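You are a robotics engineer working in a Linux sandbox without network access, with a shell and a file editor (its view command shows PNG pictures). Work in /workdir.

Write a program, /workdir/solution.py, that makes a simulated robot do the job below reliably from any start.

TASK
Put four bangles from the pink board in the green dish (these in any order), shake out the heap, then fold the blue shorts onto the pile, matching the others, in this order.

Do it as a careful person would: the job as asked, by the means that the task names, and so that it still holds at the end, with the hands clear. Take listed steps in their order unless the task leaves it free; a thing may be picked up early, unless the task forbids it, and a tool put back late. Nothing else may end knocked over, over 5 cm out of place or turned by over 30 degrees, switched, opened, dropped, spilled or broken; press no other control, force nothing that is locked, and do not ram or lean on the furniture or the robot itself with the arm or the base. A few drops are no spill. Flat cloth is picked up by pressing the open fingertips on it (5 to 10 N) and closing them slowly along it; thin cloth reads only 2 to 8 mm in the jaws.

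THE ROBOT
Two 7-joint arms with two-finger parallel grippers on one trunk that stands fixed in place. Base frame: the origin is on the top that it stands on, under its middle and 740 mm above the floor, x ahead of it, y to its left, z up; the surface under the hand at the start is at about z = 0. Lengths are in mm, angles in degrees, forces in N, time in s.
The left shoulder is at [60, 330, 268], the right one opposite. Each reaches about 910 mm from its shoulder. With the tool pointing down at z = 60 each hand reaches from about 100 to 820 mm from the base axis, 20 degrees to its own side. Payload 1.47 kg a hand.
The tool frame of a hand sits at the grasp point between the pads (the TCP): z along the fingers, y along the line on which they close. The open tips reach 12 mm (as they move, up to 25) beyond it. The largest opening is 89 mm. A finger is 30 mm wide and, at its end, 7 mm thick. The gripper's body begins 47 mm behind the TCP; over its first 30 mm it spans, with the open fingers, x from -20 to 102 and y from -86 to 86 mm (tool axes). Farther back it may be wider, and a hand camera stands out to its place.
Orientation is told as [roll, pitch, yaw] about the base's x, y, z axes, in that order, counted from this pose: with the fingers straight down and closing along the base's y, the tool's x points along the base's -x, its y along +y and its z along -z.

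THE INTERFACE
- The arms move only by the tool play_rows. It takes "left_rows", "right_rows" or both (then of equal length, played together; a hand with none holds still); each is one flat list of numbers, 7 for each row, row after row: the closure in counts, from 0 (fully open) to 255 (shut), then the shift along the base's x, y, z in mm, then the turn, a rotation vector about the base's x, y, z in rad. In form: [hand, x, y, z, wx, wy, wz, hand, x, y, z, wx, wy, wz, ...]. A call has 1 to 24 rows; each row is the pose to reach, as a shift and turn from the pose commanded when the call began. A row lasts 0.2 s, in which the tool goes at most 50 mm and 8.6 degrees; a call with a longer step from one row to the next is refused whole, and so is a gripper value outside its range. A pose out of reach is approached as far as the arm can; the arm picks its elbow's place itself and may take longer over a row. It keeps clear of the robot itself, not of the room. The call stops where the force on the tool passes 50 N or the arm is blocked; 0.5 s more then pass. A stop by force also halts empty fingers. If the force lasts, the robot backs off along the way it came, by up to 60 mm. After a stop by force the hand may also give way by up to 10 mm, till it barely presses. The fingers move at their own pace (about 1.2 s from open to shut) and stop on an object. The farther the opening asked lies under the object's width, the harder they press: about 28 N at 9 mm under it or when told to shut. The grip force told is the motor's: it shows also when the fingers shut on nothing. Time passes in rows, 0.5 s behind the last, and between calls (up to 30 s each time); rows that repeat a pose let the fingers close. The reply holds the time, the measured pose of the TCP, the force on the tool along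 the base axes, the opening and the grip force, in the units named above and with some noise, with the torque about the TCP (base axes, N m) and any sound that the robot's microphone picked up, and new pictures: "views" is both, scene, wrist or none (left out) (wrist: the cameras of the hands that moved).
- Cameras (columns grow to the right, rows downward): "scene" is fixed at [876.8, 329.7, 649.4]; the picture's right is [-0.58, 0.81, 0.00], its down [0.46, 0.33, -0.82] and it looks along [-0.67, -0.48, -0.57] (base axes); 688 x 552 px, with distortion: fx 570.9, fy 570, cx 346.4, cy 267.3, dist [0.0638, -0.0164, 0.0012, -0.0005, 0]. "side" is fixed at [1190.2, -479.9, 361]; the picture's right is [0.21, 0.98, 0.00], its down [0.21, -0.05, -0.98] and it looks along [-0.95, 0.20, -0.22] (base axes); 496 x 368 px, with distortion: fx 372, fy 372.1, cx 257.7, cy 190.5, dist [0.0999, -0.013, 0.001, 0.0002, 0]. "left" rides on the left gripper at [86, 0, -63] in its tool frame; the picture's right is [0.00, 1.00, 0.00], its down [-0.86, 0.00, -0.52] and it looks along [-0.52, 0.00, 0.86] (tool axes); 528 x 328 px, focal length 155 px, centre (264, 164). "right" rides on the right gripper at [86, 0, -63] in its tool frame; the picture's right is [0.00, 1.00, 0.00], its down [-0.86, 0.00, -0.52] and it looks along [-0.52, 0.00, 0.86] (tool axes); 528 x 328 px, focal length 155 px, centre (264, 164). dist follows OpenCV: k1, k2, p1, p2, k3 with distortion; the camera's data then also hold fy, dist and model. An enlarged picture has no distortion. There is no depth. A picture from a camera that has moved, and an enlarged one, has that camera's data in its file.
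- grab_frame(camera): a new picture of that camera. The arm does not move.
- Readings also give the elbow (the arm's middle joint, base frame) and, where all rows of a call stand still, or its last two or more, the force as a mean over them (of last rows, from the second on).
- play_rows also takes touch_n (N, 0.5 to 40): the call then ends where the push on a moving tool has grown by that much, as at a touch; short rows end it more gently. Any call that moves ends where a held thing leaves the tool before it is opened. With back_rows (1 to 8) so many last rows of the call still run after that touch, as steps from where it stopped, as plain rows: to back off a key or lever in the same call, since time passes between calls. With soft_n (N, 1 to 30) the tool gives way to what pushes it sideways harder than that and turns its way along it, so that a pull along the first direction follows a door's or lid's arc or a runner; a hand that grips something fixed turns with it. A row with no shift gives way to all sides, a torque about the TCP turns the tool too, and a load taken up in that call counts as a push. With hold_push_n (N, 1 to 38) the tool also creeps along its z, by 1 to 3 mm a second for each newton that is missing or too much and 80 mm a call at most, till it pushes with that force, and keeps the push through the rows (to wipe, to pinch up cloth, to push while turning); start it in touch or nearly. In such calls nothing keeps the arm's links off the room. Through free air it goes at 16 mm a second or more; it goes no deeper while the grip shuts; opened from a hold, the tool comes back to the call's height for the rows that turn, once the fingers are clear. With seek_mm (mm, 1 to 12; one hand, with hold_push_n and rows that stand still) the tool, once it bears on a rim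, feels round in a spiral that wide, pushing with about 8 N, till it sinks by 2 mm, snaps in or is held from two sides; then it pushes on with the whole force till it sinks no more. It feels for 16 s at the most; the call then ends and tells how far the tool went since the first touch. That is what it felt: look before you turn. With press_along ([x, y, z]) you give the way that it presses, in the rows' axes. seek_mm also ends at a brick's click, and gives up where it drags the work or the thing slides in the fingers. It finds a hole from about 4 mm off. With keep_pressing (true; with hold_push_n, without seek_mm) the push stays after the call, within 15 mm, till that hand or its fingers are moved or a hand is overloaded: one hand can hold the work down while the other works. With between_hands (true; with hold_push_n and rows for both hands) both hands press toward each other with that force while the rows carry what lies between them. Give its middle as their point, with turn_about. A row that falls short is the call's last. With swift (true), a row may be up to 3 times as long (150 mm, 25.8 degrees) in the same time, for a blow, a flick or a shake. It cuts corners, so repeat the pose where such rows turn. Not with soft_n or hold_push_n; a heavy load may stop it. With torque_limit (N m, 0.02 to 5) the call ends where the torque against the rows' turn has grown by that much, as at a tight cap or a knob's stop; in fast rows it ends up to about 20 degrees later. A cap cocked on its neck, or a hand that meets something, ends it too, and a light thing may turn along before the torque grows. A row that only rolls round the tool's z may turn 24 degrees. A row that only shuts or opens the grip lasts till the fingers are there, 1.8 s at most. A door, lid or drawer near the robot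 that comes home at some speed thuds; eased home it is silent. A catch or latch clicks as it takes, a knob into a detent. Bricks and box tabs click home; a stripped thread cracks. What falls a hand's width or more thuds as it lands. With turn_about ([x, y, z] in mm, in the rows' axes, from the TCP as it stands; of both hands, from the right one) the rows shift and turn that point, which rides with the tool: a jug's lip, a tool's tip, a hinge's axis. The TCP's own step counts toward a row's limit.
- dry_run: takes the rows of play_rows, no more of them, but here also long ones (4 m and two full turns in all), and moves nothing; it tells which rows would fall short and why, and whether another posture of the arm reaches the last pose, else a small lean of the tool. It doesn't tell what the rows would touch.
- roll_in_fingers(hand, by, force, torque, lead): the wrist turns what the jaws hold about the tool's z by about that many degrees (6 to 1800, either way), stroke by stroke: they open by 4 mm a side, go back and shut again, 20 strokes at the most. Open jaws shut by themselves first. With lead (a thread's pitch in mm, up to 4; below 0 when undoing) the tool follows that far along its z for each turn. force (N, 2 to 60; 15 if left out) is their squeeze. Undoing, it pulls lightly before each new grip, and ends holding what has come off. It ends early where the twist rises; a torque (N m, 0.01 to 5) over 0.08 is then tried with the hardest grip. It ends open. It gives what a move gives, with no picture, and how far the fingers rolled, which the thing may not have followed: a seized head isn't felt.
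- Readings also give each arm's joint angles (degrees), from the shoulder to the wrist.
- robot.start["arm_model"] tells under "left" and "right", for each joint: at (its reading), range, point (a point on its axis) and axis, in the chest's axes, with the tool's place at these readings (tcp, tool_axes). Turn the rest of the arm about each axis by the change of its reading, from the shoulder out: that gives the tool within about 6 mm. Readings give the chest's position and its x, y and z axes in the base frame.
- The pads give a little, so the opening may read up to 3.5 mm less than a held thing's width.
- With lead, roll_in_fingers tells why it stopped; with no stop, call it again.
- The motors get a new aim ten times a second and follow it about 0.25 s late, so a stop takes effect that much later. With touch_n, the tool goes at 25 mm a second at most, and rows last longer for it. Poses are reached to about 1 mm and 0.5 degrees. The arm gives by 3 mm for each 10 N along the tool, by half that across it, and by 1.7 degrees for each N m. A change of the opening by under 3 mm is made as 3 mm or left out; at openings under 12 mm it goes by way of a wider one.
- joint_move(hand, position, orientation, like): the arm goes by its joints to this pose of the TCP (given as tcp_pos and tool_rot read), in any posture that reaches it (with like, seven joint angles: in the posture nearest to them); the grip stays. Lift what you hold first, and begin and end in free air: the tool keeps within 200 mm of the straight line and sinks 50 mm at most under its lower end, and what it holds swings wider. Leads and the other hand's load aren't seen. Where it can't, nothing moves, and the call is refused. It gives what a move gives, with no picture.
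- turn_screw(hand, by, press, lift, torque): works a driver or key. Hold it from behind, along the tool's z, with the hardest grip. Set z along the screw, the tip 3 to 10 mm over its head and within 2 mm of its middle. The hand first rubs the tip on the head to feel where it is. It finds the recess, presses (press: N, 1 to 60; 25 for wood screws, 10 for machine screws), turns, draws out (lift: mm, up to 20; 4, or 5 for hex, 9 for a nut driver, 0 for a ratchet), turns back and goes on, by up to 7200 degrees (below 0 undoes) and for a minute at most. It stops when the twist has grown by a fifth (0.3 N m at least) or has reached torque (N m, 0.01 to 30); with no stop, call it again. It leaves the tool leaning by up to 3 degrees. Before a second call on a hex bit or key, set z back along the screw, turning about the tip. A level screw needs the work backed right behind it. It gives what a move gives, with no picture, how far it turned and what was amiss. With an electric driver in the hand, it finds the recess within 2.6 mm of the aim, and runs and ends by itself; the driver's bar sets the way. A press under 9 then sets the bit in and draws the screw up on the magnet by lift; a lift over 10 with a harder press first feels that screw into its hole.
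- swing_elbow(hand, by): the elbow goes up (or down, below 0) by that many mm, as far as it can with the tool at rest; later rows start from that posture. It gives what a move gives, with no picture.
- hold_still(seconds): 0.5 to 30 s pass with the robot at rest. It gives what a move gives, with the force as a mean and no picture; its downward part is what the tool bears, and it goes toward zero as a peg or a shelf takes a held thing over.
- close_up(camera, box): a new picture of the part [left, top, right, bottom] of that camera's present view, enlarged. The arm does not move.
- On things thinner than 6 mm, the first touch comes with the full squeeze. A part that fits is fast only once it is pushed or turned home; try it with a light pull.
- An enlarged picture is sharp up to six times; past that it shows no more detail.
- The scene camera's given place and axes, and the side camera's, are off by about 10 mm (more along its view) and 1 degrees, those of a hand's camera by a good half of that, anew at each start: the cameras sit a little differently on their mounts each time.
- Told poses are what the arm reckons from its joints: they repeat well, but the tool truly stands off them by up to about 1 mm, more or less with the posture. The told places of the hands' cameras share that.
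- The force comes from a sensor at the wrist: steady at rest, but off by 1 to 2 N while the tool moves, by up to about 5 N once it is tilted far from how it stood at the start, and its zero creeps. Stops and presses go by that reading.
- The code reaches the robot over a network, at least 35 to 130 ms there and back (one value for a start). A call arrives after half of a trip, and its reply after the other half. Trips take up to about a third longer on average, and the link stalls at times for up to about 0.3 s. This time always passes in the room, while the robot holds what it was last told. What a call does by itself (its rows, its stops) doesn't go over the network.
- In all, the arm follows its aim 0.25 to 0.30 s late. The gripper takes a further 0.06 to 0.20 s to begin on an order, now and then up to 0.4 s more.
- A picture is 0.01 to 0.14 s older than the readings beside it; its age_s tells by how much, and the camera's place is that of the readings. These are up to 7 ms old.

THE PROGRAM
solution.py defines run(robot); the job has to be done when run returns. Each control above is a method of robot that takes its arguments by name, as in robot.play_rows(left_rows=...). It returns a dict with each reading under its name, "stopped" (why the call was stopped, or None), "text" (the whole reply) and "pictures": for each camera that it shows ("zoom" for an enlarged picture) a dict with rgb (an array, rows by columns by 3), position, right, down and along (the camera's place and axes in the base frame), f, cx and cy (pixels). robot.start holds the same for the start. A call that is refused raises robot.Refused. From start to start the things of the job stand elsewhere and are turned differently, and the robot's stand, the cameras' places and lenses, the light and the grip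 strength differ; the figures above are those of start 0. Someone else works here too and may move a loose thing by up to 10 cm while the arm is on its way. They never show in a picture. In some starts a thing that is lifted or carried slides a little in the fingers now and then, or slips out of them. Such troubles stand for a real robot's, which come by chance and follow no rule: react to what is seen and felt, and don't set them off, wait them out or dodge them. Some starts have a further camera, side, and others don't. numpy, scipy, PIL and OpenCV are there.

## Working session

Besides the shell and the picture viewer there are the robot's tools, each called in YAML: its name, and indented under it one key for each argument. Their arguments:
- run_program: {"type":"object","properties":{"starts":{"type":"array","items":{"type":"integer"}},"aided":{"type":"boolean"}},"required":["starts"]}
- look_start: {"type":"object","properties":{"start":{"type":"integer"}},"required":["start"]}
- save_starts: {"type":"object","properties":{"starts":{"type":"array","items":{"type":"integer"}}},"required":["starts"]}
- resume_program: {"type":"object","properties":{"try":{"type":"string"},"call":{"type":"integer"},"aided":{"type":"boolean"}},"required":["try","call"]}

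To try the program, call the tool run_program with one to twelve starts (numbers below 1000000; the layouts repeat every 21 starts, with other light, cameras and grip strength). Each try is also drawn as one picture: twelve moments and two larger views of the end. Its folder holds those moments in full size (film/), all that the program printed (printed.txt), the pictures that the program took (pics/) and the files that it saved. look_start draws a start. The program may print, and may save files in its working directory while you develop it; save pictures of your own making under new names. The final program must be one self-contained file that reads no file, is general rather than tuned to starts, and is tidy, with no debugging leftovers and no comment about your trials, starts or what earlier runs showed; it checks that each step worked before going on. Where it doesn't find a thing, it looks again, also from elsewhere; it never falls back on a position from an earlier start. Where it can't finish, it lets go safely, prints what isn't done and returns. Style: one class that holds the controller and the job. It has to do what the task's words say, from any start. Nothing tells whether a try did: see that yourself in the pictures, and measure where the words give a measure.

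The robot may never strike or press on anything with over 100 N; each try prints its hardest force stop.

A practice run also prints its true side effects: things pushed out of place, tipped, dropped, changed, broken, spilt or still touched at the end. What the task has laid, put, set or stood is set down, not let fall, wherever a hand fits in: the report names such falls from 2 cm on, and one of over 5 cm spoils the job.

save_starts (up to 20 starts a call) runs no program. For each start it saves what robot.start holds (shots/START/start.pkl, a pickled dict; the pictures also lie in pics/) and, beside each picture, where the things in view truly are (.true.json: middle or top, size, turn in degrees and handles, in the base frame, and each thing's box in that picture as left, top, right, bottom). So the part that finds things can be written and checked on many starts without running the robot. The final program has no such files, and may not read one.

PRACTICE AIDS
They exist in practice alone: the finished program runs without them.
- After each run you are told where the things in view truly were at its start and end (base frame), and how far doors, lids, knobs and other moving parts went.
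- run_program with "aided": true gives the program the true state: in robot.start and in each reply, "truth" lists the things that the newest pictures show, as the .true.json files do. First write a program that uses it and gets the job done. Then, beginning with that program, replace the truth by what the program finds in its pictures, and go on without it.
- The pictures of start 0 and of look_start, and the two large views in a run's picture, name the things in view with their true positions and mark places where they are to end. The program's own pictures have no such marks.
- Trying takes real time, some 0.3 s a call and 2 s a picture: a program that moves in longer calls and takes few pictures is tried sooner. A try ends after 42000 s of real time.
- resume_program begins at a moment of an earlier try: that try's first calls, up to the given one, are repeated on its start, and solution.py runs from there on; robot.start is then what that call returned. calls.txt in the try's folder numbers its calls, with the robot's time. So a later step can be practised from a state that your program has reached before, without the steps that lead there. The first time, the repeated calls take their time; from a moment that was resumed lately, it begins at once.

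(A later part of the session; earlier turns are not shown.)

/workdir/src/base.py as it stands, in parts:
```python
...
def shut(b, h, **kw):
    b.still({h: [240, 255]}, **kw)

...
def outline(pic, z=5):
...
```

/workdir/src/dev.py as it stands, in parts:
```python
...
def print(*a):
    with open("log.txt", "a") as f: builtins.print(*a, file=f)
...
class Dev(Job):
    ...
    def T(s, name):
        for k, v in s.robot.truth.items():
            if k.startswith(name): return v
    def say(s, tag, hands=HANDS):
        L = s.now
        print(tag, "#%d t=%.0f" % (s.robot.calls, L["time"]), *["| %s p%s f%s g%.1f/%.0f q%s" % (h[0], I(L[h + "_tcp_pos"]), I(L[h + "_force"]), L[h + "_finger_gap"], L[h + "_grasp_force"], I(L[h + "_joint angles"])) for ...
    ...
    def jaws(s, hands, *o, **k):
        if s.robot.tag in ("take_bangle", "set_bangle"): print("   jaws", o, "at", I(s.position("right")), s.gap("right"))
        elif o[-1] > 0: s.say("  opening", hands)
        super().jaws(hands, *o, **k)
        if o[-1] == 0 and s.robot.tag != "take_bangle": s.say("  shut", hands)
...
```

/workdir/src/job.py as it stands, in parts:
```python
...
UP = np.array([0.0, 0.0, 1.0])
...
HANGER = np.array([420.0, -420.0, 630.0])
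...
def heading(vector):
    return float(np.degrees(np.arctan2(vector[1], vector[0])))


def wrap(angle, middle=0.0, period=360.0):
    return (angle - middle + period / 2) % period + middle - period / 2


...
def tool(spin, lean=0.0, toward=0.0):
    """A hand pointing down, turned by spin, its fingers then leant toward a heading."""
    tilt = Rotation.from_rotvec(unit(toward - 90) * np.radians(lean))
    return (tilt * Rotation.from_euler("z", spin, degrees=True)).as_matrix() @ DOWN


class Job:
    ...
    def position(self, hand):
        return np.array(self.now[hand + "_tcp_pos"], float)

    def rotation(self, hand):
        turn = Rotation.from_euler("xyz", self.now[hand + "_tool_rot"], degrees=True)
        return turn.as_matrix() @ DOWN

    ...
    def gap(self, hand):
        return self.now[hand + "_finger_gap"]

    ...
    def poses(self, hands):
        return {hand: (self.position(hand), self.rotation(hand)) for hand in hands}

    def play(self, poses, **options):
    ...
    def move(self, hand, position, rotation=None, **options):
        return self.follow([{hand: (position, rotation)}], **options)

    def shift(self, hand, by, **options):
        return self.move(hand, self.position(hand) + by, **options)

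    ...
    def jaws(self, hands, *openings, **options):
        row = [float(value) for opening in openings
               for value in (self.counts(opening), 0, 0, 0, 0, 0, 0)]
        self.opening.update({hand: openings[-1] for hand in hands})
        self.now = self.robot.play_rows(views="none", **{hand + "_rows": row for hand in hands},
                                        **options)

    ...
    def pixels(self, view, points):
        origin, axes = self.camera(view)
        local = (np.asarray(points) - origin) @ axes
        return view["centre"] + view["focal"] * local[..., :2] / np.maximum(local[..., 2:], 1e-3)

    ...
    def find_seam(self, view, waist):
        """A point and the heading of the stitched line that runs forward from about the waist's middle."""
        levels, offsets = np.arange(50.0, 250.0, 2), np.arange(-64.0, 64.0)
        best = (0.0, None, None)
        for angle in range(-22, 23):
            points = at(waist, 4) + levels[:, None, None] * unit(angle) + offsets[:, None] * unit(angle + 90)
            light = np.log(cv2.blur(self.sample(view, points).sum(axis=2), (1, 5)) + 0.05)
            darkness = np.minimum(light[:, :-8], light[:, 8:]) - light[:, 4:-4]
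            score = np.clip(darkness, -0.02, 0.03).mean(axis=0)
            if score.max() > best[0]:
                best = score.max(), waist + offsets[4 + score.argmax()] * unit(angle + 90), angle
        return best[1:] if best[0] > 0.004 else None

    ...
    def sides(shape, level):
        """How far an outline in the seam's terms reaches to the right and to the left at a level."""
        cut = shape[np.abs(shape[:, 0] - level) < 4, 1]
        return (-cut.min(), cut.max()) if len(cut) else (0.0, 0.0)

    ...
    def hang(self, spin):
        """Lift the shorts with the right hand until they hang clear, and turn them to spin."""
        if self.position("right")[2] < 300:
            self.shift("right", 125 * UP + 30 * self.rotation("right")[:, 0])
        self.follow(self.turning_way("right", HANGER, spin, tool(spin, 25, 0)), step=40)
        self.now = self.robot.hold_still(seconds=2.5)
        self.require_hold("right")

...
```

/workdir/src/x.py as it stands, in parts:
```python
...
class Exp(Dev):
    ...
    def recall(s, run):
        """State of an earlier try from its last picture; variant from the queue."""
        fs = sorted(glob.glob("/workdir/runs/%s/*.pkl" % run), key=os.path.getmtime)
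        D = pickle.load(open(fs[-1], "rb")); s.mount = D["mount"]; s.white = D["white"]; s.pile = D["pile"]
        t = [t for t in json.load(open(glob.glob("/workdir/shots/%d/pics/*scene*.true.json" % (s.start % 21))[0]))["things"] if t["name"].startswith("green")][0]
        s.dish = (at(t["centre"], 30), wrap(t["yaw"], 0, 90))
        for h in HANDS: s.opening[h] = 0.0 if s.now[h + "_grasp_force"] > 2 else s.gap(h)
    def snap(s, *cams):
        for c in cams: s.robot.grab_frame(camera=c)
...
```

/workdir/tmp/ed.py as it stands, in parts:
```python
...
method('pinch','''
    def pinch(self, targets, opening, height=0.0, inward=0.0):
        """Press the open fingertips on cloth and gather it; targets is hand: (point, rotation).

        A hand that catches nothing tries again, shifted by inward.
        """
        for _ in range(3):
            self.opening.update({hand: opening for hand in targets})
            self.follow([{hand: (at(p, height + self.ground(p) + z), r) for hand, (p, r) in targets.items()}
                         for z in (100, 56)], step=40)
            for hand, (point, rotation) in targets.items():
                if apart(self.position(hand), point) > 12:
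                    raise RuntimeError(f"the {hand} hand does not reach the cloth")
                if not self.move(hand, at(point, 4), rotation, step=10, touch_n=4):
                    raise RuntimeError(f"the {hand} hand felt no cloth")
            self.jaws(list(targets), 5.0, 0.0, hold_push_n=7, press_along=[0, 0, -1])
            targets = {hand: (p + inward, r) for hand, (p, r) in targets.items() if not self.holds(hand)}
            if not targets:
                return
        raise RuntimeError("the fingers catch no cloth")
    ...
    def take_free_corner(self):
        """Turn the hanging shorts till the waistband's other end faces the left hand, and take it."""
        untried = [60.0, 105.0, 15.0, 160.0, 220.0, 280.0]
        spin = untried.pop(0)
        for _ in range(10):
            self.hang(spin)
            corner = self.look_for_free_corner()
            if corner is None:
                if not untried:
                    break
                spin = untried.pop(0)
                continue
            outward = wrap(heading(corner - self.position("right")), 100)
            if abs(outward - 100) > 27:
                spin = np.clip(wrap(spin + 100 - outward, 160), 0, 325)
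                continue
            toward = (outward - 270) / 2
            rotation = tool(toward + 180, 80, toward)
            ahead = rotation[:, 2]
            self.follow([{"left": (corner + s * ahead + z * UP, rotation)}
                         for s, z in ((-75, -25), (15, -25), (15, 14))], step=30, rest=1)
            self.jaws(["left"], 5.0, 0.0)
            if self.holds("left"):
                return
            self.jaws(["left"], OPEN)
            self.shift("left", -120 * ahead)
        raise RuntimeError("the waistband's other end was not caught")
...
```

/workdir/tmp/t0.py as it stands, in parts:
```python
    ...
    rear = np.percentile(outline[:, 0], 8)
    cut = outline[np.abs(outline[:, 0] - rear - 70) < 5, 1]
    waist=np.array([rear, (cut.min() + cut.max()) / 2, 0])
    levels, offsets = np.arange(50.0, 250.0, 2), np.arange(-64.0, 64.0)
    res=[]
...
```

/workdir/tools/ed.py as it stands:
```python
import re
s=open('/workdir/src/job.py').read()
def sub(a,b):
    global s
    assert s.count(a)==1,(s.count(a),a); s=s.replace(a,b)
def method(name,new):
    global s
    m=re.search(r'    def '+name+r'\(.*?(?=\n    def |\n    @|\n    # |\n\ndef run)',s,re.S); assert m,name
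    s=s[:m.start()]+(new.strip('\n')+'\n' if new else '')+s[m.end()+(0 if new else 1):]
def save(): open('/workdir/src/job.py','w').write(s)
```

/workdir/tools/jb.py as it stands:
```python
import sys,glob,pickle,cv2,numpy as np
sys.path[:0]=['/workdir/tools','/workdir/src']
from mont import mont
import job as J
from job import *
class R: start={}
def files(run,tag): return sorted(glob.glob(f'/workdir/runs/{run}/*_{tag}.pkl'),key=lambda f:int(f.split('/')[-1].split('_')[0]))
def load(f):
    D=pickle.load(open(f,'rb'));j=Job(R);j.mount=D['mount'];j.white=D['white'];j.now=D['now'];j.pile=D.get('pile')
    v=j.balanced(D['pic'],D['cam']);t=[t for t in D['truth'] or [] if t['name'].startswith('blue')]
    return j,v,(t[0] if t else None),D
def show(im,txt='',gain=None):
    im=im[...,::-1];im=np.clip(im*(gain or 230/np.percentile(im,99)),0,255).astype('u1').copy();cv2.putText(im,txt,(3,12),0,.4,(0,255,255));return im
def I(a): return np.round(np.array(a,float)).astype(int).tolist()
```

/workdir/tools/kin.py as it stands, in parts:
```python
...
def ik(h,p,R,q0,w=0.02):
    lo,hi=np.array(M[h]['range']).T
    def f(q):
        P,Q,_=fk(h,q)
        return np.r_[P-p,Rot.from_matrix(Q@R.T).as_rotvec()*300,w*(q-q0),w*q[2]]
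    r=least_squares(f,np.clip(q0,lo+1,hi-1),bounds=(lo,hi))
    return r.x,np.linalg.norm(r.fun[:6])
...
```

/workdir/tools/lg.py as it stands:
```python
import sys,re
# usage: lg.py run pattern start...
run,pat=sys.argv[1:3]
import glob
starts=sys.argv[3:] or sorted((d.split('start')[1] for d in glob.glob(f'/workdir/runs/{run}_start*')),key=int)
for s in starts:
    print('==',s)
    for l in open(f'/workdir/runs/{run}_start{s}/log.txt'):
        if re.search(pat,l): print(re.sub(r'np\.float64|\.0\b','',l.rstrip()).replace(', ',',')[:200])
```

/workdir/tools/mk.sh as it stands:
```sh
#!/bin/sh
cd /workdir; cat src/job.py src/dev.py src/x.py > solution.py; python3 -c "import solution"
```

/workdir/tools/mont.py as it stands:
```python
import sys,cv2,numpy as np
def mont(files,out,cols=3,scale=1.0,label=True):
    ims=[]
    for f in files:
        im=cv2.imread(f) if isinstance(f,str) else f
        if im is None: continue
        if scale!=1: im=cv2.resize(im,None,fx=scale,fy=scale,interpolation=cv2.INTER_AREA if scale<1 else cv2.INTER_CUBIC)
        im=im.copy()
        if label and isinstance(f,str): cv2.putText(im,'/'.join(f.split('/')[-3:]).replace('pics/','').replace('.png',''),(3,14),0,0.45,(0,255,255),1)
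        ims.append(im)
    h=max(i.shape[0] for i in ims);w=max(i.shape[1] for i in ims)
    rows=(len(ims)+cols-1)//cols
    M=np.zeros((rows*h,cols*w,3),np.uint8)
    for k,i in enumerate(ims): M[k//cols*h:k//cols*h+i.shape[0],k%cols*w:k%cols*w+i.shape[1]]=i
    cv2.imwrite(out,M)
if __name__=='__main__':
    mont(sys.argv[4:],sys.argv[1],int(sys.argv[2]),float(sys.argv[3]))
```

View /workdir/tmp/a.png

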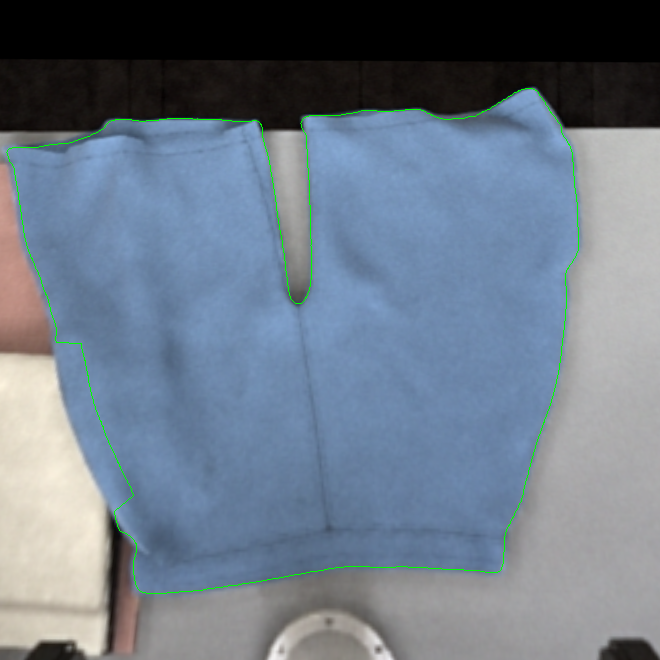

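```bash
cd /workdir && python3 tools/lg.py 042 "shut #1[0-2]|W2" 2 3 8 11 12 14 18 | cut -c1-120; cat > tmp/t1.py <<'E'
import sys;sys.path[:0]=['/workdir/tools']
from jb import *
ims=[]
for st,sel in ((4,[1,4,7,10,13]),(13,[1,4,7,10,13]),(2,[0,1,2])):
    fs=files(f'042_start{st}','take_free_corner')
    for k in sel:
        j,v,t,D=load(fs[k]);im=show(v['rgb'],f'{st}:{k}',gain=200)
        for n,c in enumerate(t['own_corners']):
            p=j.pixels(v,np.array(c,float));cv2.circle(im,tuple(I(p)),4,[(0,255,0),(0,255,255),(0,0,255),(255,0,255)][n],1)
        ims.append(cv2.rotate(im,cv2.ROTATE_180)[:,130:400])
mont(ims,'/workdir/tmp/a.png',5)
E
python3 tmp/t1.py
```

```text
== 2
  shut #118 t=144 | r p[139,-760,29] f[0,0,7] g8.8/10 q[-72,15,-7,136,4,29,-35]
  W2 [328,-375,291] true [329,-376,287]
== 3
  shut #103 t=124 | r p[25,-710,30] f[1,2,8] g7.9/27 q[-90,7,-6,148,2,25,-64]
  W2 [343,-374,281] true [338,-371,279]
  shut #116 t=156 | l p[391,-351,290] f[0,-1,-1] g6.8/5 q[43,37,19,100,155,63,-174]
== 8
  W2 [335,-363,292] true [332,-374,285]
== 11
  shut #118 t=140 | r p[116,-794,28] f[0,1,8] g8.4/15 q[-72,20,-11,129,7,31,-51]
  W2 [341,-354,290] true [346,-346,288]
== 12
  shut #109 t=133 | r p[143,-732,29] f[1,0,6] g8.4/13 q[-73,11,-5,142,2,27,-6]
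  W2 False true [389,-352,276]
  W2 [360,-403,306] true [350,-418,276]
== 14
  shut #112 t=127 | r p[20,-695,29] f[1,1,7] g8/27 q[-92,5,-4,150,2,24,-44]
  W2 [339,-376,291] true [335,-373,282]
  shut #125 t=153 | l p[391,-349,300] f[0,0,1] g5.2/28 q[41,36,21,101,155,62,-174]
== 18
  shut #101 t=122 | r p[86,-749,29] f[1,-1,5] g7.5/27 q[-82,12,-4,140,2,27,-8]
  W2 [358,-404,277] true [353,-383,278]
  shut #114 t=153 | l p[401,-376,286] f[3,-1,0] g6.1/8 q[45,42,19,92,155,60,-173]
```

View /workdir/tmp/a.png

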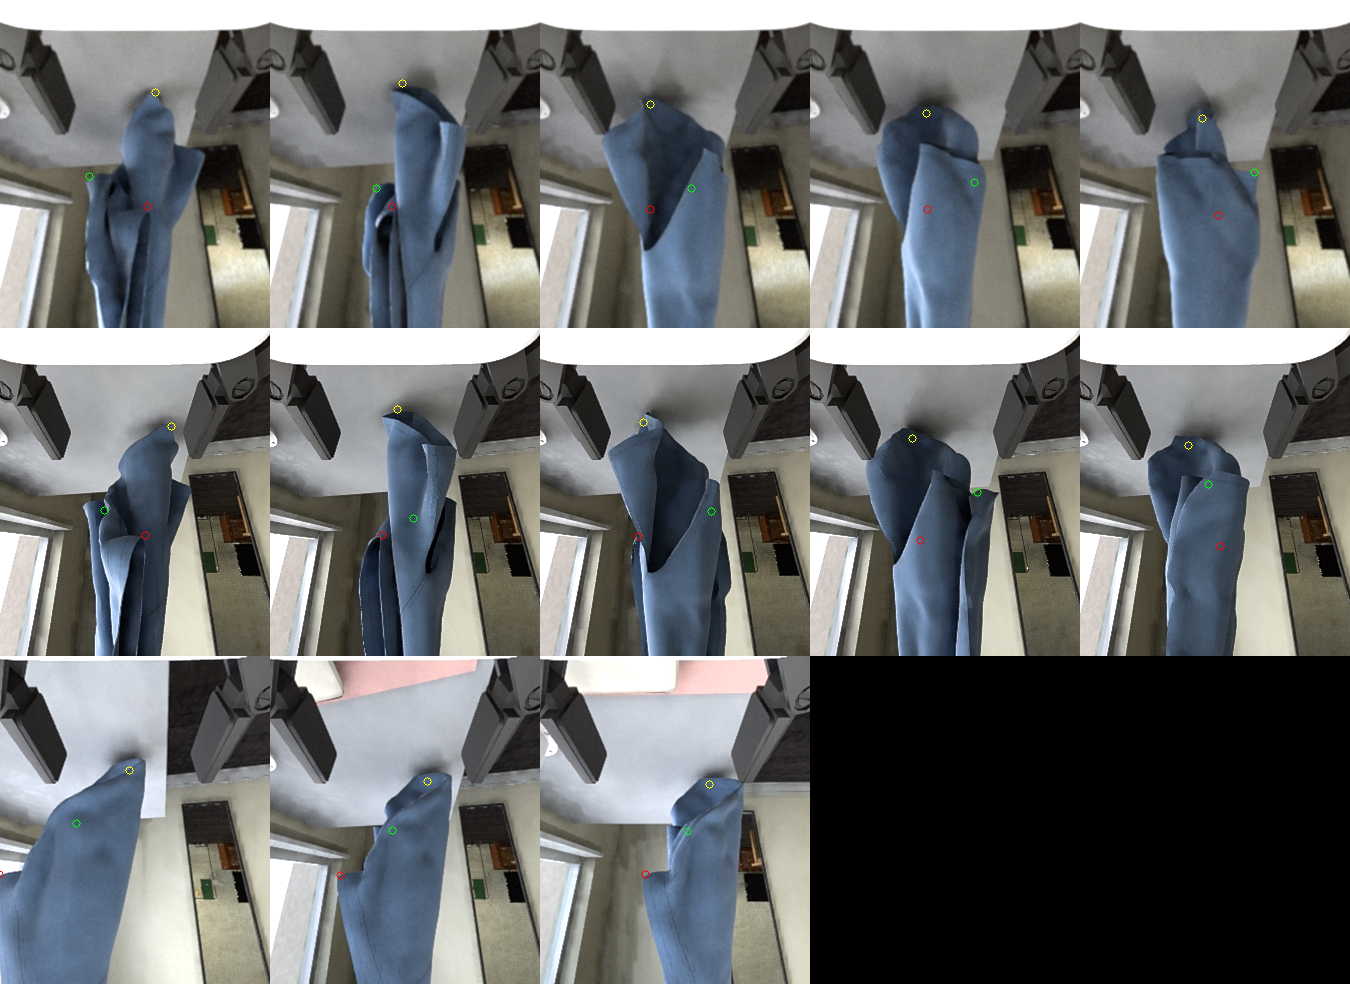

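```bash
cd /workdir && grep -l "held thing left" runs/*/log.txt | while read f; do echo "== $f"; grep -B2 -m1 "held thing left" $f | grep -o -E "^ *[a-zA-Z_]+ |[lr] p\[[^]]*\]|g[0-9.]+/[0-9]+|row [0-9]+ \([a-z]+" | tr '\n' ' '; echo; done; ls runs/042_start1 | grep -v pkl; sed -n 103,108p runs/042_start1/calls.txt | cut -c1-260; cat runs/042_start1/printed.txt | head
```

```text
== runs/007_start16/log.txt
pinched  r p[167, -610, 29] g10.0/25 r p[194, -606, 146] g10.0/25 STOP  row 9 (right 
== runs/007_start3/log.txt
hang  closed  l p[375, -490, 349] g12.3/24 STOP  row 8 (right 
== runs/007_start4/log.txt
hang  closed  l p[432, -478, 349] g9.4/26 STOP  row 8 (right 
== runs/008_start7/log.txt
stretch  l p[420, -300, 519] g2.8/3 r p[420, -644, 520] g4.4/28 stretch  l p[420, -301, 519] g2.8/3 r p[420, -656, 521] g4.4/28 STOP  row 1 (left 
== runs/011_start3/log.txt
hang  closed  l p[389, -336, 312] g3.3/3 STOP  row 1 (left 
== runs/018_start1/log.txt
STOP  row 5 (right pinch  r p[550, -350, 11] g59.2/16 STOP  row 5 (right 
== runs/023_start4/log.txt
closed  l p[284, -354, 316] g4.5/3 closed  STOP  row 1 (left 
== runs/023_start9/log.txt
STOP  row 4 (right pinched  r p[99, -691, 28] g7.9/9 STOP  row 7 (right 
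== runs/032_start13/log.txt
pick_corner  l p[331, 329, 380] g88.8/0 r p[299, -514, 448] g7.1/6 hung  l p[331, 329, 380] g88.8/0 r p[351, -419, 624] g6.0/4   STOP  row 1 (right 
== runs/033_start0/log.txt
  shut  r p[530, -613, 28] g0.7/28   shut  r p[531, -604, 30] g4.8/6   STOP  row 23 (left 
== runs/033_start3/log.txt
  shut  l p[208, -496, 32] g7.9/8   shut  r p[511, -607, 28] g1.5/2   STOP  row 3 (right 
== runs/034_start12/log.txt
  shut  l p[166, -499, 33] g8.7/9   shut  r p[469, -583, 30] g8.0/8   STOP  row 5 (right 
== runs/035_start2/log.txt
  joint_move  slid  l p[351, 130, 279] g88.7/0 r p[446, -500, 19] g86.0/3   STOP  row 3 (right 
== runs/042_start1/log.txt
  shut  r p[133, -653, 29] g8.5/12 pick_corner  l p[330, 329, 380] g88.8/0 r p[133, -653, 29] g8.5/12   STOP  row 16 (right 
== runs/042_start6/log.txt
  shut  l p[388, -342, 312] g7.2/7 take_free_corner  l p[388, -342, 312] g7.2/7 r p[420, -420, 630] g7.6/6   STOP  row 12 (right 
calls.txt
film
film.png
log.txt
pics
printed.txt
solution.py
103 125.4 s play_rows
104 128.4 s play_rows
105 135.5 s play_rows
106 137.0 s play_rows
107 141.4 s play_rows
```

```bash
cd /workdir && grep -h "shut" runs/03[2-9]*/log.txt runs/04*/log.txt | grep -o -E "g[0-9.]+/[0-9]+" | tr -d g | tr '/' ' ' | python3 -c "
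import sys,collections
d=collections.defaultdict(list)
for l in sys.stdin:
    g,f=l.split();d[round(float(g)*2)/2].append(int(f))
for k in sorted(d): print(k,sorted(d[k]))
" | cut -c1-170
```

```text
0.0 [2, 3, 5, 7, 18, 20, 21, 21, 21, 22, 22, 22, 22, 22, 22, 22, 22, 23, 23, 23, 23, 23, 23, 23, 23, 23, 23, 23, 23, 23]
0.5 [25, 28]
1.0 [28]
1.5 [2]
2.0 [28, 28, 28, 28, 29]
2.5 [13, 18, 28, 28, 28, 28, 28]
3.0 [11, 19, 25, 27, 28, 28, 28]
3.5 [8, 17, 18, 27, 28, 28]
4.0 [3, 4, 5]
4.5 [6]
5.0 [3, 5, 6, 17, 17, 21, 28, 28]
5.5 [3]
6.0 [3, 5, 8, 10, 13, 22, 28]
6.5 [7, 8, 8, 9, 21, 22, 23, 24]
7.0 [5, 5, 5, 6, 6, 7, 8, 8, 8, 10, 13, 13, 13, 22, 25, 26]
7.5 [5, 7, 9, 10, 12, 13, 23, 25, 25, 26, 27, 27, 27, 27]
8.0 [8, 8, 8, 9, 9, 11, 11, 12, 13, 15, 16, 24, 25, 25, 27, 27, 27]
8.5 [8, 8, 8, 9, 9, 10, 11, 11, 11, 11, 12, 12, 12, 12, 13, 13, 14, 14, 14, 14, 14, 15, 15, 15, 16, 16, 18, 18, 28, 28]
9.0 [10, 10, 13, 15, 16, 19, 21, 24, 24, 26, 26, 27, 28, 28]
9.5 [24, 26]
10.0 [24, 24, 24, 27, 27]
10.5 [28]
11.0 [24, 25, 26, 28, 28, 28]
11.5 [18, 22, 23, 23, 24, 25]
12.0 [18, 25, 27]
12.5 [23, 24, 25, 27]
13.0 [18, 18, 26, 27]
13.5 [18, 19, 20, 26]
14.5 [28]
```

```bash
cd /workdir && python3 - <<'E'
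import sys;sys.path[:0]=['tools']
from ed import *
import ed
sub('''        cut = shape[np.abs(shape[:, 0] - level) < 4, 1]
        return''','''        beyond = shape[:, 0] > level
        cut = shape[beyond != np.roll(beyond, 1), 1]
        return''')
sub('''        cut = outline[np.abs(outline[:, 0] - rear - 70) < 5, 1]
        seam = self.find_seam(view, np.array([rear, (cut.min() + cut.max()) / 2, 0])) if len(cut) else None
''','''        right, left = self.sides(outline, rear + 70)
        seam = self.find_seam(view, np.array([rear, (left - right) / 2, 0]))
''')
sub("if best[0] > 0.004 else","if best[0] > 0.008 else")
save()
E
python3 tmp/t0.py | cut -d']' -f3- ; cp src/x.py src/x0.py; cat >> src/x.py <<'E'
        s.recall("042_start%d" % s.start)
        def go(*o, **k):
            t = s.now["time"]; Job.jaws(s, ["right"], *o, **k); print(o, list(k), "g%.1f/%.0f dt %.1f z %.1f" % (s.gap("right"), s.now["right_grasp_force"], s.now["time"] - t, s.position("right")[2]))
        P = dict(hold_push_n=7, press_along=[0, 0, -1])
        go(5.0, 0.0, **P); print(s.now["text"][:600])
        go(0.0); go(0.0, 0.0, 0.0)
        s.now = s.robot.hold_still(seconds=3); s.say("still", ["right"])
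        go(0.5); go(0.0); go(3.5); go(0.0); go(1.0); go(0.0); go(8.0); go(0.0); go(13.0); go(1.0); go(13.0); go(0.0); go(13.0); go(8.0); go(4.0); go(0.0)
        go(13.0); go(9.0, 6.0, 3.0, 0.0); go(13.0); go(5.0, 0.0); go(5.0, 0.0); go(5.0, 0.0)
E
sh tools/mk.sh
```

```text
 med -0.0008 ([161, -335, 0], 8, [192, 197], [291, 253])
 med -0.0004 ([182, -327, 0], 1, [190, 175], [288, 263])
 med -0.001 ([164, -334, 0], 5, [184, 204], [285, 253])
 med 0.0001 ([169, -323, 0], 4, [198, 177], [286, 254])
 med -0.0003 ([170, -331, 0], 2, [183, 192], [277, 285])
 med -0.0021 ([179, -327, 0], 2, [193, 173], [284, 220])
 med -0.0001 ([163, -332, 0], 6, [192, 179], [290, 260])
 med -0.0019 ([164, -334, 0], 6, [188, 180], [288, 281])
```

resume_program:
  try: "042_start6"
  call: 103
  aided: true

```text
start 6: the program ran to its end; ended at 182 s after 26 calls; force stops 0; side effects: denim shorts is still touched; picture: runs/043_start6/film.png
truly, at the start (base frame, mm): bangle middle [564.0, 55.0, 15.0], turned 175.0 degrees; keep dish top [479.0, 171.0, 10.0], turned 93.0 degrees; bangle middle [533.0, -49.0, 15.0], turned -87.0 degrees; bangle middle [414.0, -273.0, 9.0], turned -2.0 degrees; bangle middle [438.0, 31.0, 15.0], turned -87.0 degrees; blue denim shorts middle [98.0, -720.0, 33.0], its own corners (two of the hem, then the upper outer ends) [[54.0, -805.0, 1.0], [156.0, -746.0, 1.0], [138.0, -682.0, 3.0], [-40.0, -708.0, 6.0]], the middle of its top edge [97.0, -615.0, 1.0], 24% lying open; pink board middle [331.0, 74.0, 3.0], turned 93.0 degrees; green dish middle [479.0, 171.0, 19.0], turned 93.0 degrees; folded cream shorts middle [245.0, 77.0, 34.0], turned 94.0 degrees; folded black shorts middle [254.0, 83.0, 15.0], turned 91.0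 degrees
truly, at the end (base frame, mm): bangle middle [509.0, 204.0, 19.0], turned 171.0 degrees; keep dish top [479.0, 171.0, 10.0], turned 93.0 degrees; bangle middle [445.0, 201.0, 19.0], turned -82.0 degrees; bangle middle [512.0, 142.0, 19.0], turned -89.0 degrees; bangle middle [449.0, 138.0, 19.0], turned 6.0 degrees; blue denim shorts middle [96.0, -721.0, 32.0], its own corners (two of the hem, then the upper outer ends) [[54.0, -805.0, 1.0], [156.0, -745.0, 2.0], [139.0, -682.0, 3.0], [-22.0, -699.0, 1.0]], the middle of its top edge [88.0, -614.0, 1.0], 23% lying open; yellow small plug middle [341.0, 395.0, 6.0], turned 90.0 degrees; yellow wide plug middle [340.0, 455.0, 6.0], turned 90.0 degrees; yellow lead middle [459.0, 425.0, 2.0]; label feeder middle [253.0, -530.0, -232.0], turned 90.0 degrees; white small plug middle [339.0, 509.0, 6.0], turned 90.0 degrees; return label middle [291.0, -530.0, -195.0], turned 90.0 degrees; green dish middle [479.0, 171.0, 19.0], turned 93.0 degrees; folded cream shorts middle [245.0, 77.0, 34.0], turned 94.0 degrees; white wide plug middle [340.0, 569.0, 6.0], turned 90.0 degrees; teal hanger bar middle [154.0, -535.0, -347.0], turned 90.0 degrees
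truly, parts that move: pink mailer front wall turns from 90 (shut) to 0 (open) degrees: 0 at the start, 0 to 0 on the way, 0 at the end; pink mailer right front ear turns from 90 (shut) to 0 (open) degrees: -0 at the start, -0 to -0 on the way, -0 at the end; pink mailer left front ear turns from 90 (shut) to 0 (open) degrees: -0 at the start, -0 to -0 on the way, -0 at the end; pink mailer left inner wall turns from 90 (shut) to 0 (open) degrees: 0 at the start, 0 to 0 on the way, 0 at the end; pink mailer left wall top turns from 90 (shut) to 0 (open) degrees: 0 at the start, 0 to 0 on the way, 0 at the end
```

```bash
cd /workdir && cat runs/043_start6/log.txt
```

```text
(5.0, 0.0) ['hold_push_n', 'press_along'] g8.8/10 dt 6.8 z 28.9
time: 128.0
left_tcp_pos: [331.1, 329.5, 379.8]
left_tool_rot: [0.0, -0.1, 60.0]
left_force: [-0.2, 0.3, -0.3]
left_mean force: [-0.28, 0.11, -0.04]
left_ft_torque: [-0.05, -0.03, -0.02]
left_finger_gap: 88.7
left_grasp_force: 0.1
left_joint angles: [9.9, -39.1, -6.0, 125.4, -3.9, 93.5, -115.0]
left_elbow: [-81.0, 360.2, 527.8]
right_tcp_pos: [-19.5, -700.9, 28.9]
right_tool_rot: [0.6, 0.2, 146.2]
right_force: [0.0, -0.1, 6.9]
right_mean force: [0.01, -0.01, 6.94]
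right_ft_torque: [0.03, -0.02, 0.0]
right_finger_gap: 8.8
right_grasp_force: 9.8
right_joint angles: [-96.8, 6.7, -5.1, 148.4, 1.3,
(0.0,) [] g8.8/9 dt 0.8 z 28.9
(0.0, 0.0, 0.0) [] g8.8/10 dt 1.3 z 28.9
still #4 t=134 | r p[-20, -701, 29] f[0, 0, 7] g8.8/10 q[-97, 7, -5, 148, 1, 24, -69]
(0.5,) [] g8.8/10 dt 5.7 z 28.9
(0.0,) [] g8.8/10 dt 5.6 z 28.9
(3.5,) [] g7.2/18 dt 2.4 z 31.2
(0.0,) [] g7.2/18 dt 0.8 z 31.2
(1.0,) [] g7.2/18 dt 0.8 z 31.2
(0.0,) [] g7.2/18 dt 0.8 z 31.2
(8.0,) [] g7.6/12 dt 1.4 z 31.2
(0.0,) [] g6.8/21 dt 0.8 z 31.3
(13.0,) [] g12.8/1 dt 1.1 z 30.8
(1.0,) [] g6.8/19 dt 1.2 z 31.2
(13.0,) [] g12.8/1 dt 1.0 z 30.7
(0.0,) [] g6.8/19 dt 1.3 z 31.1
(13.0,) [] g12.8/1 dt 1.0 z 30.7
(8.0,) [] g8.5/7 dt 1.0 z 31.1
(4.0,) [] g7.2/14 dt 1.3 z 30.9
(0.0,) [] g6.5/28 dt 1.0 z 31.0
(13.0,) [] g13.1/0 dt 1.0 z 30.6
(9.0, 6.0, 3.0, 0.0) [] g6.8/16 dt 1.7 z 30.9
(13.0,) [] g13.1/0 dt 1.0 z 30.9
(5.0, 0.0) [] g7.2/14 dt 6.0 z 30.8
(5.0, 0.0) [] g7.2/13 dt 5.8 z 30.8
(5.0, 0.0) [] g7.2/14 dt 5.9 z 30.8
```

```bash
cd /workdir && cp src/x0.py src/x.py && cat >> src/x.py <<'E'
        s.recall("042_start%d" % s.start)
        out = []
        def go(*o, **k):
            t = s.now["time"]; Job.jaws(s, ["right"], *o, **k); out.append("%s%s:%.1f/%.0f(%.1fs)" % (o[0], "p" if k else "", s.gap("right"), s.now["right_grasp_force"], s.now["time"] - t))
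        P = dict(hold_push_n=7, press_along=[0, 0, -1])
        def stages(first, *rest):
            out.clear(); go(first, **P)
            for o in rest: go(o)
            print(*out)
        stages(8, 4, 0); go(40); s.shift("right", 90 * UP)
        for (x, y), op, st in (((40, -700), 40, (8, 4, 0)), ((100, -760), 85, (8, 4, 0)), ((130, -660), 60, (12, 8, 4, 0)), ((70, -800), 30, (8, 4, 0)), ((170, -740), 40, (4, 0)), ((60, -660), 85, (4, 0)), ((30, -760), 40, (4, 0)), ((100, -700), 60, (0, 4, 0))):
            s.opening["right"] = op; s.move("right", (x, y, 130)); s.move("right", (x, y, 95)); s.move("right", (x, y, 4), step=10, touch_n=4)
            print("at", x, y, op, I(s.position("right"))); stages(*st); go(op); s.move("right", (x, y, 130))
E
sh tools/mk.sh
```

```text
(no output)
```

resume_program:
  try: "042_start6"
  call: 103
  aided: true

```text
start 6: the program ran to its end; ended at 239 s after 67 calls; force stops 0; side effects: none; picture: runs/044_start6/film.png
truly, at the start (base frame, mm): bangle middle [564.0, 55.0, 15.0], turned 175.0 degrees; keep dish top [479.0, 171.0, 10.0], turned 93.0 degrees; bangle middle [533.0, -49.0, 15.0], turned -87.0 degrees; bangle middle [414.0, -273.0, 9.0], turned -2.0 degrees; bangle middle [438.0, 31.0, 15.0], turned -87.0 degrees; blue denim shorts middle [98.0, -720.0, 33.0], its own corners (two of the hem, then the upper outer ends) [[54.0, -805.0, 1.0], [156.0, -746.0, 1.0], [138.0, -682.0, 3.0], [-40.0, -708.0, 6.0]], the middle of its top edge [97.0, -615.0, 1.0], 24% lying open; pink board middle [331.0, 74.0, 3.0], turned 93.0 degrees; green dish middle [479.0, 171.0, 19.0], turned 93.0 degrees; folded cream shorts middle [245.0, 77.0, 34.0], turned 94.0 degrees; folded black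 shorts middle [254.0, 83.0, 15.0], turned 91.0 degrees
truly, at the end (base frame, mm): bangle middle [509.0, 204.0, 19.0], turned 171.0 degrees; keep dish top [479.0, 171.0, 10.0], turned 93.0 degrees; bangle middle [445.0, 201.0, 19.0], turned -82.0 degrees; bangle middle [512.0, 142.0, 19.0], turned -89.0 degrees; bangle middle [449.0, 138.0, 19.0], turned 6.0 degrees; blue denim shorts middle [91.0, -723.0, 21.0], its own corners (two of the hem, then the upper outer ends) [[54.0, -818.0, 2.0], [165.0, -739.0, 2.0], [162.0, -666.0, 5.0], [-30.0, -707.0, 2.0]], the middle of its top edge [59.0, -586.0, 2.0], 25% lying open; yellow small plug middle [341.0, 395.0, 6.0], turned 90.0 degrees; yellow wide plug middle [340.0, 455.0, 6.0], turned 90.0 degrees; return label middle [291.0, -530.0, -195.0], turned 90.0 degrees; yellow lead middle [459.0, 425.0, 2.0]; white small plug middle [339.0, 509.0, 6.0], turned 90.0 degrees; label feeder middle [253.0, -530.0, -232.0], turned 90.0 degrees; green dish middle [479.0, 171.0, 19.0], turned 93.0 degrees; folded cream shorts middle [245.0, 77.0, 34.0], turned 94.0 degrees; white wide plug middle [340.0, 569.0, 6.0], turned 90.0 degrees
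```

```bash
cd /workdir && cat runs/044_start6/log.txt
```

```text
8p:10.1/7(1.8s) 4:7.9/17(1.0s) 0:7.9/17(0.9s)
at 40 -700 40 [39, -701, 48]
8p:10.1/8(3.0s) 4:7.2/19(1.1s) 0:7.2/19(0.8s)
at 100 -760 85 [100, -761, 53]
8p:12.4/18(3.9s) 4:12.4/18(0.9s) 0:12.4/18(0.8s)
at 130 -660 60 [130, -661, 53]
12p:13.1/6(2.5s) 8:10.8/12(1.2s) 4:10.8/12(5.6s) 0:9.5/22(1.0s)
at 70 -800 30 [70, -801, 49]
8p:8.5/6(2.0s) 4:6.5/15(1.0s) 0:6.5/15(0.9s)
at 170 -740 40 [170, -741, 36]
4p:6.5/18(2.2s) 0:6.5/18(0.8s)
at 60 -660 85 [59, -660, 26]
4p:11.2/20(3.0s) 0:11.2/20(0.8s)
at 30 -760 40 [30, -760, 50]
4p:9.2/18(3.0s) 0:7.9/28(1.3s)
at 100 -700 60 [100, -701, 55]
0p:6.8/17(2.2s) 4:6.5/16(2.0s) 0:6.5/16(0.8s)
```

```bash
cd /workdir && python3 - <<'E'
import sys;sys.path[:0]=['tools']
from ed import *
sub('''    def pinch(self, targets''','''    def shut(self, hands, **options):
        """Close the jaws on cloth in two orders, since a single one leaves the grip slack."""
        for opening in (7.0, 0.0):
            self.jaws(hands, opening, **options)

    def pinch(self, targets''')
sub("self.jaws(list(targets), 5.0, 0.0, hold_push_n=7,","self.shut(list(targets), hold_push_n=7,")
sub('''self.jaws(["left"], 5.0, 0.0)''','''self.shut(["left"])''')
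method("jaws",'''
    def jaws(self, hands, opening, **options):
        self.opening.update({hand: opening for hand in hands})
        self.play([self.poses(hands)], **options)
''')
save()
E
sed -i 's/elif o\[-1\] > 0: s.say("  opening", hands)/elif o[-1] > 8: s.say("  opening", hands)/' src/dev.py
cat > tmp/t2.py <<'E'
import sys;sys.path[:0]=['/workdir/tools']
from jb import *
for run in ('042','034'):
  for d in sorted(glob.glob(f'/workdir/runs/{run}_start*'),key=lambda d:int(d.split('start')[1])):
    fs=files(d.split('/')[-1],'take_free_corner')
    if not fs: continue
    j,v,t,D=load(fs[0]);top=j.position('right');sp=heading(j.rotation('right')[:,1])-90
    def pol(c): c=np.array(c)-top;return "%4d %4d %4d"%(wrap(heading(c)-sp,0),np.hypot(*c[:2]),-c[2])
    p=load(files(d.split('/')[-1],'pick_corner')[-1]);W=np.array(p[2]['own_corners'][3])
    print(d.split('/')[-1].ljust(12),'spin',round(sp),'| H1',pol(t['own_corners'][0]),'| H2',pol(t['own_corners'][1]),'| W2',pol(t['own_corners'][2]),'| N',pol(t['neck']),'| W1',pol(t['own_corners'][3]),I(W),round(heading(p[0].rotation('right')[:,1])-90))
E
python3 tmp/t2.py
```

```text
042_start0   spin -254 | H1  160   12  435 | H2 -164  127  626 | W2   50   97  344 | N   74   50  177 | W1  -52    9   18 [64, -624, 6] -232
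042_start2   spin -253 | H1  122   17  439 | H2 -161  130  628 | W2   48  101  343 | N   71   52  177 | W1  -55    9   18 [117, -763, 6] -224
042_start3   spin -254 | H1  100   13  443 | H2 -170  119  628 | W2   40   93  351 | N   67   52  208 | W1    0    9   30 [5, -715, 6] -211
042_start4   spin -254 | H1   50   75  423 | H2  -88   80  627 | W2  -58   65  361 | N  -23   51  184 | W1  -40   12   19 [-8, -598, 6] -232
042_start6   spin -253 | H1  123    9  443 | H2 -166  116  627 | W2   49   99  344 | N   66   48  174 | W1  -77   13   30 [-40, -708, 6] -210
042_start8   spin -253 | H1  136   11  435 | H2 -167  123  627 | W2   44   99  344 | N   70   52  178 | W1  -47   11   19 [-11, -721, 6] -237
042_start11  spin -254 | H1  145   15  437 | H2  178  116  626 | W2   24  105  342 | N   53   58  178 | W1  -43   11   21 [93, -800, 6] -214
042_start12  spin -254 | H1   79   76  427 | H2  153   97  627 | W2    7   74  353 | N   33   34  186 | W1  -52   10   18 [122, -725, 6] -250
042_start13  spin -254 | H1  110   76  430 | H2 -105  113  626 | W2  -51   93  357 | N  -26   66  180 | W1  -48    9   18 [3, -608, 6] -220
042_start14  spin -254 | H1 -166   14  436 | H2 -175  120  627 | W2   39   95  348 | N   65   47  181 | W1  -46   10   18 [-2, -693, 6] -231
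042_start18  spin -253 | H1  177   29  434 | H2 -173  111  628 | W2   45   76  352 | N   75   38  183 | W1  -42   12   19 [65, -737, 6] -257
034_start0   spin 70 | H1  149   14  444 | H2 -156  118  628 | W2   53  108  341 | N   67   54  177 | W1  -32   12   17 [64, -624, 6] -233
034_start1   spin 70 | H1  118   15  452 | H2 -137  110  628 | W2   63  110  337 | N   71   49  175 | W1  -20   13   31 [114, -652, 6] -229
034_start2   spin 71 | H1  108   14  446 | H2 -143  120  627 | W2   59  109  340 | N   71   54  176 | W1  -34   12   17 [117, -763, 6] -224
034_start3   spin 70 | H1   95   16  447 | H2 -164  114  629 | W2   46  101  352 | N   70   58  212 | W1    2   15   30 [5, -715, 6] -211
034_start4   spin 70 | H1 -164   10  438 | H2 -162  108  628 | W2   46  112  343 | N   59   57  177 | W1  -21   15   16 [-8, -598, 6] -232
034_start6   spin 70 | H1 -162    8  441 | H2 -155  115  629 | W2   49  115  341 | N   60   59  176 | W1  -26   14   16 [-40, -708, 6] -211
034_start8   spin 70 | H1  153   11  440 | H2 -153  113  628 | W2   49  110  341 | N   63   55  176 | W1  -27   14   16 [-11, -721, 6] -237
034_start11  spin 70 | H1 -138    8  444 | H2 -166  113  628 | W2   41  112  341 | N   58   59  178 | W1  -22   16   17 [93, -800, 6] -215
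034_start12  spin 70 | H1  169   24  443 | H2 -142  118  627 | W2   63   92  345 | N   74   44  179 | W1  -31   12   16 [122, -725, 6] -250
034_start13  spin 70 | H1  116   54  434 | H2 -115  130  627 | W2  -37  122  346 | N  -14   85  173 | W1  -28   14   16 [3, -608, 6] -220
034_start14  spin 70 | H1  162    6  439 | H2 -161  113  629 | W2   41  111  344 | N   55   56  179 | W1  -23   14   17 [-2, -693, 6] -230
034_start18  spin 70 | H1 -178   20  443 | H2 -163  113  628 | W2   42   94  346 | N   62   45  182 | W1  -25   16   18 [65, -737, 6] -257
```

```bash
cd /workdir && cat tools/kin.py; sed -n 103,110p runs/042_start4/calls.txt
```

```text
import numpy as np,pickle
from scipy.spatial.transform import Rotation as Rot
from scipy.optimize import least_squares
M=pickle.load(open('/workdir/shots/0/start.pkl','rb'))['arm_model']
DOWN=np.diag([-1.,1,-1])
def ori(r=0,p=0,y=0): return Rot.from_euler('xyz',[r,p,y],degrees=True).as_matrix()@DOWN
def fk(h,q):
    m=M[h];R=np.eye(3);t=np.zeros(3);pts=[]
    for i in range(7):
        p=np.array(m['point'][i]);a=np.array(m['axis'][i])
        pts.append(R@p+t+[0,0,267.7])
        Ri=Rot.from_rotvec(a/np.linalg.norm(a)*np.radians(q[i]-m['at'][i])).as_matrix()
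        t=R@(p-Ri@p)+t;R=R@Ri
    return R@np.array(m['tcp'])+t+[0,0,267.7],R@np.array(m['tool_axes']).T,pts
def ik(h,p,R,q0,w=0.02):
    lo,hi=np.array(M[h]['range']).T
    def f(q):
        P,Q,_=fk(h,q)
        return np.r_[P-p,Rot.from_matrix(Q@R.T).as_rotvec()*300,w*(q-q0),w*q[2]]
    r=least_squares(f,np.clip(q0,lo+1,hi-1),bounds=(lo,hi))
    return r.x,np.linalg.norm(r.fun[:6])
def aim(az,tilt,spin):
    """fingers lean by tilt toward azimuth az; spin = yaw of the upright tool"""
    ax=np.array([np.sin(np.radians(az)),-np.cos(np.radians(az)),0])
    return Rot.from_rotvec(ax*np.radians(tilt)).as_matrix()@ori(0,0,spin)
if __name__=='__main__':
    np.set_printoptions(precision=0,suppress=True)
    for h,p,R in [('left',[449,0,447],ori(-78,0,0)),('left',[450,-330,350],aim(-90,60,90)),('left',[450,-250,560],aim(-90,60,90)),('left',[580,-330,500],aim(-90,70,90)),('left',[580,-330,500],aim(-55,75,90)),('left',[400,-330,250],aim(-90,50,90)),('left',[200,-330,30],aim(-90,45,90)),('left',[200,-330,30],aim(-120,45,90)),
      ('right',[450,-400,660],aim(0,50,0)),('right',[580,-700,500],aim(0,40,90)),('right',[200,-700,30],aim(0,0,90)),('right',[200,-330,30],aim(0,0,90)),('right',[160,-300,30],aim(0,0,0)),('right',[130,-100,70],aim(0,0,0))]:
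        q,e=ik(h,np.array(p),R,np.array(M[h]['at']))
        print(h,p,'err %.1f'%e,q,'elbow',fk(h,q)[2][3],'wrist',fk(h,q)[2][4])
103 122.5 s play_rows
104 123.9 s play_rows
105 128.0 s play_rows
106 131.1 s hold_still
107 134.7 s play_rows
108 134.8 s grab_frame
109 136.2 s play_rows
110 136.3 s grab_frame
```

```bash
cd /workdir && cat > tmp/k.py <<'E'
import sys;sys.path[:0]=['/workdir/tools','/workdir/src']
from kin import *
from job import tool
np.set_printoptions(precision=0,suppress=True)
for p,l,t in (((420,-420,630),25,0),((420,-420,690),25,0),((420,-420,720),40,0),((420,-420,760),50,0),((380,-420,720),40,0),((380,-420,760),50,0),((680,-420,630),50,0),((680,-420,560),40,0)):
    q,e=ik('right',np.array(p,float),tool(105,l,t),np.array([-20,-20,0,70,0,110,50.]));print(p,l,'err %.1f'%e,q)
E
python3 tmp/k.py; cp src/x0.py src/x.py && cat >> src/x.py <<'E'
        s.recall("042_start%d" % s.start)
        def tell(tag):
            s.now = s.robot.hold_still(seconds=2.0)
            s.snap("scene"); t = s.T("blue")[0]; top = s.position("right")
            def pol(c): c = np.array(c) - top; return "%4d %4d %4d" % (heading(c), np.hypot(*c[:2]), -c[2])
            print(tag.ljust(10), I(top), "| H1", pol(t["own_corners"][0]), "| H2", pol(t["own_corners"][1]), "| W2", pol(t["own_corners"][2]), "| N", pol(t["neck"]), "g%.1f/%.0f" % (s.gap("right"), s.now["right_grasp_force"]), I(s.now["right_joint angles"]))
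        def shake(*moves):
            poses = s.poses(["right"]); s.play([{h: (p + m, r) for h, (p, r) in poses.items()} for m in np.array(moves, float)], swift=True)
        s.hang(105); tell("hung")
        s.move("right", HANGER + 80 * UP, tool(105, 42, 0)); tell("high")
        s.move("right", HANGER, tool(105, 25, 0)); tell("back")
        s.move("right", HANGER + 80 * UP, tool(105, 42, 0))
        shake(*[(0, 0, -70), (0, 0, 0)] * 3, (0, 0, 0)); tell("bounce")
        shake(*[(0, 70, -20), (0, 70, -20), (0, -70, -20), (0, -70, -20)] * 2, (0, 0, 0)); tell("sway")
        s.move("right", HANGER, tool(105, 25, 0)); tell("back")
E
sh tools/mk.sh
```

```text
(420, -420, 630) 25 err 0.0 [-20. -17.  -0.  72.   8. 101.  59.]
(420, -420, 690) 25 err 0.1 [-21.   3.   0.  32.  10. 121.  61.]
(420, -420, 720) 40 err 0.0 [-20. -15.  -3.  60.  14.  97.  59.]
(420, -420, 760) 50 err 0.0 [-19. -18.  -4.  62.  17.  89.  58.]
(380, -420, 720) 40 err 0.0 [-20. -21.  -5.  64.  14.  99.  57.]
(380, -420, 760) 50 err 0.0 [-19. -23.  -6.  65.  17.  91.  57.]
(680, -420, 630) 50 err 0.0 [-13.   7.   3.  65.   9.  59.  63.]
(680, -420, 560) 40 err 0.0 [-13.   8.   3.  69.   7.  63.  64.]
```

resume_program:
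  try: "042_start4"
  call: 103
  aided: true

```text
start 4: the program ran to its end; ended at 158 s after 21 calls; force stops 0; side effects: denim shorts is still touched; picture: runs/045_start4/film.png
truly, at the start (base frame, mm): bangle middle [429.0, -249.0, 9.0], turned 140.0 degrees; keep dish top [464.0, 177.0, 10.0], turned 94.0 degrees; bangle middle [521.0, -43.0, 15.0], turned -86.0 degrees; bangle middle [425.0, 36.0, 15.0], turned -86.0 degrees; bangle middle [547.0, 45.0, 15.0], turned -112.0 degrees; blue denim shorts middle [115.0, -661.0, 33.0], its own corners (two of the hem, then the upper outer ends) [[43.0, -723.0, 1.0], [160.0, -706.0, 1.0], [166.0, -640.0, 3.0], [-8.0, -598.0, 6.0]], the middle of its top edge [153.0, -563.0, 1.0], 24% lying open; folded cream shorts middle [232.0, 79.0, 34.0], turned 95.0 degrees; folded black shorts middle [241.0, 85.0, 15.0], turned 92.0 degrees; pink board middle [318.0, 77.0, 3.0], turned 94.0 degrees; green dish middle [464.0, 177.0, 19.0], turned 94.0 degrees
truly, at the end (base frame, mm): bangle middle [495.0, 212.0, 19.0], turned -134.0 degrees; keep dish top [464.0, 177.0, 10.0], turned 94.0 degrees; bangle middle [433.0, 207.0, 19.0], turned -110.0 degrees; bangle middle [500.0, 150.0, 19.0], turned -83.0 degrees; bangle middle [436.0, 145.0, 19.0], turned 146.0 degrees; blue denim shorts middle [436.0, -445.0, 316.0], its own corners (two of the hem, then the upper outer ends) [[363.0, -395.0, 200.0], [480.0, -381.0, 2.0], [486.0, -371.0, 269.0], [425.0, -408.0, 610.0]], the middle of its top edge [441.0, -369.0, 445.0], 12% lying open; yellow small plug middle [341.0, 395.0, 6.0], turned 90.0 degrees; yellow wide plug middle [340.0, 455.0, 6.0], turned 90.0 degrees; yellow lead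 middle [459.0, 425.0, 2.0]; white small plug middle [339.0, 509.0, 6.0], turned 90.0 degrees; green dish middle [464.0, 177.0, 19.0], turned 94.0 degrees; folded cream shorts middle [232.0, 79.0, 34.0], turned 95.0 degrees; white wide plug middle [340.0, 569.0, 6.0], turned 90.0 degrees
truly, parts that move: pink mailer front wall turns from 90 (shut) to 0 (open) degrees: 0 at the start, 0 to 0 on the way, 0 at the end; pink mailer right front ear turns from 90 (shut) to 0 (open) degrees: -0 at the start, -0 to -0 on the way, -0 at the end; pink mailer left front ear turns from 90 (shut) to 0 (open) degrees: -0 at the start, -0 to -0 on the way, -0 at the end; pink mailer right outer wall turns from 90 (shut) to 0 (open) degrees: 0 at the start, 0 to 0 on the way, 0 at the end; pink mailer left inner wall turns from 90 (shut) to 0 (open) degrees: 0 at the start, 0 to 0 on the way, 0 at the end; pink mailer left wall top turns from 90 (shut) to 0 (open) degrees: 0 at the start, 0 to 0 on the way, 0 at the end; pink mailer left outer wall turns from 90 (shut) to 0 (open) degrees: 0 at the start, 0 to 0 on the way, 0 at the end
```

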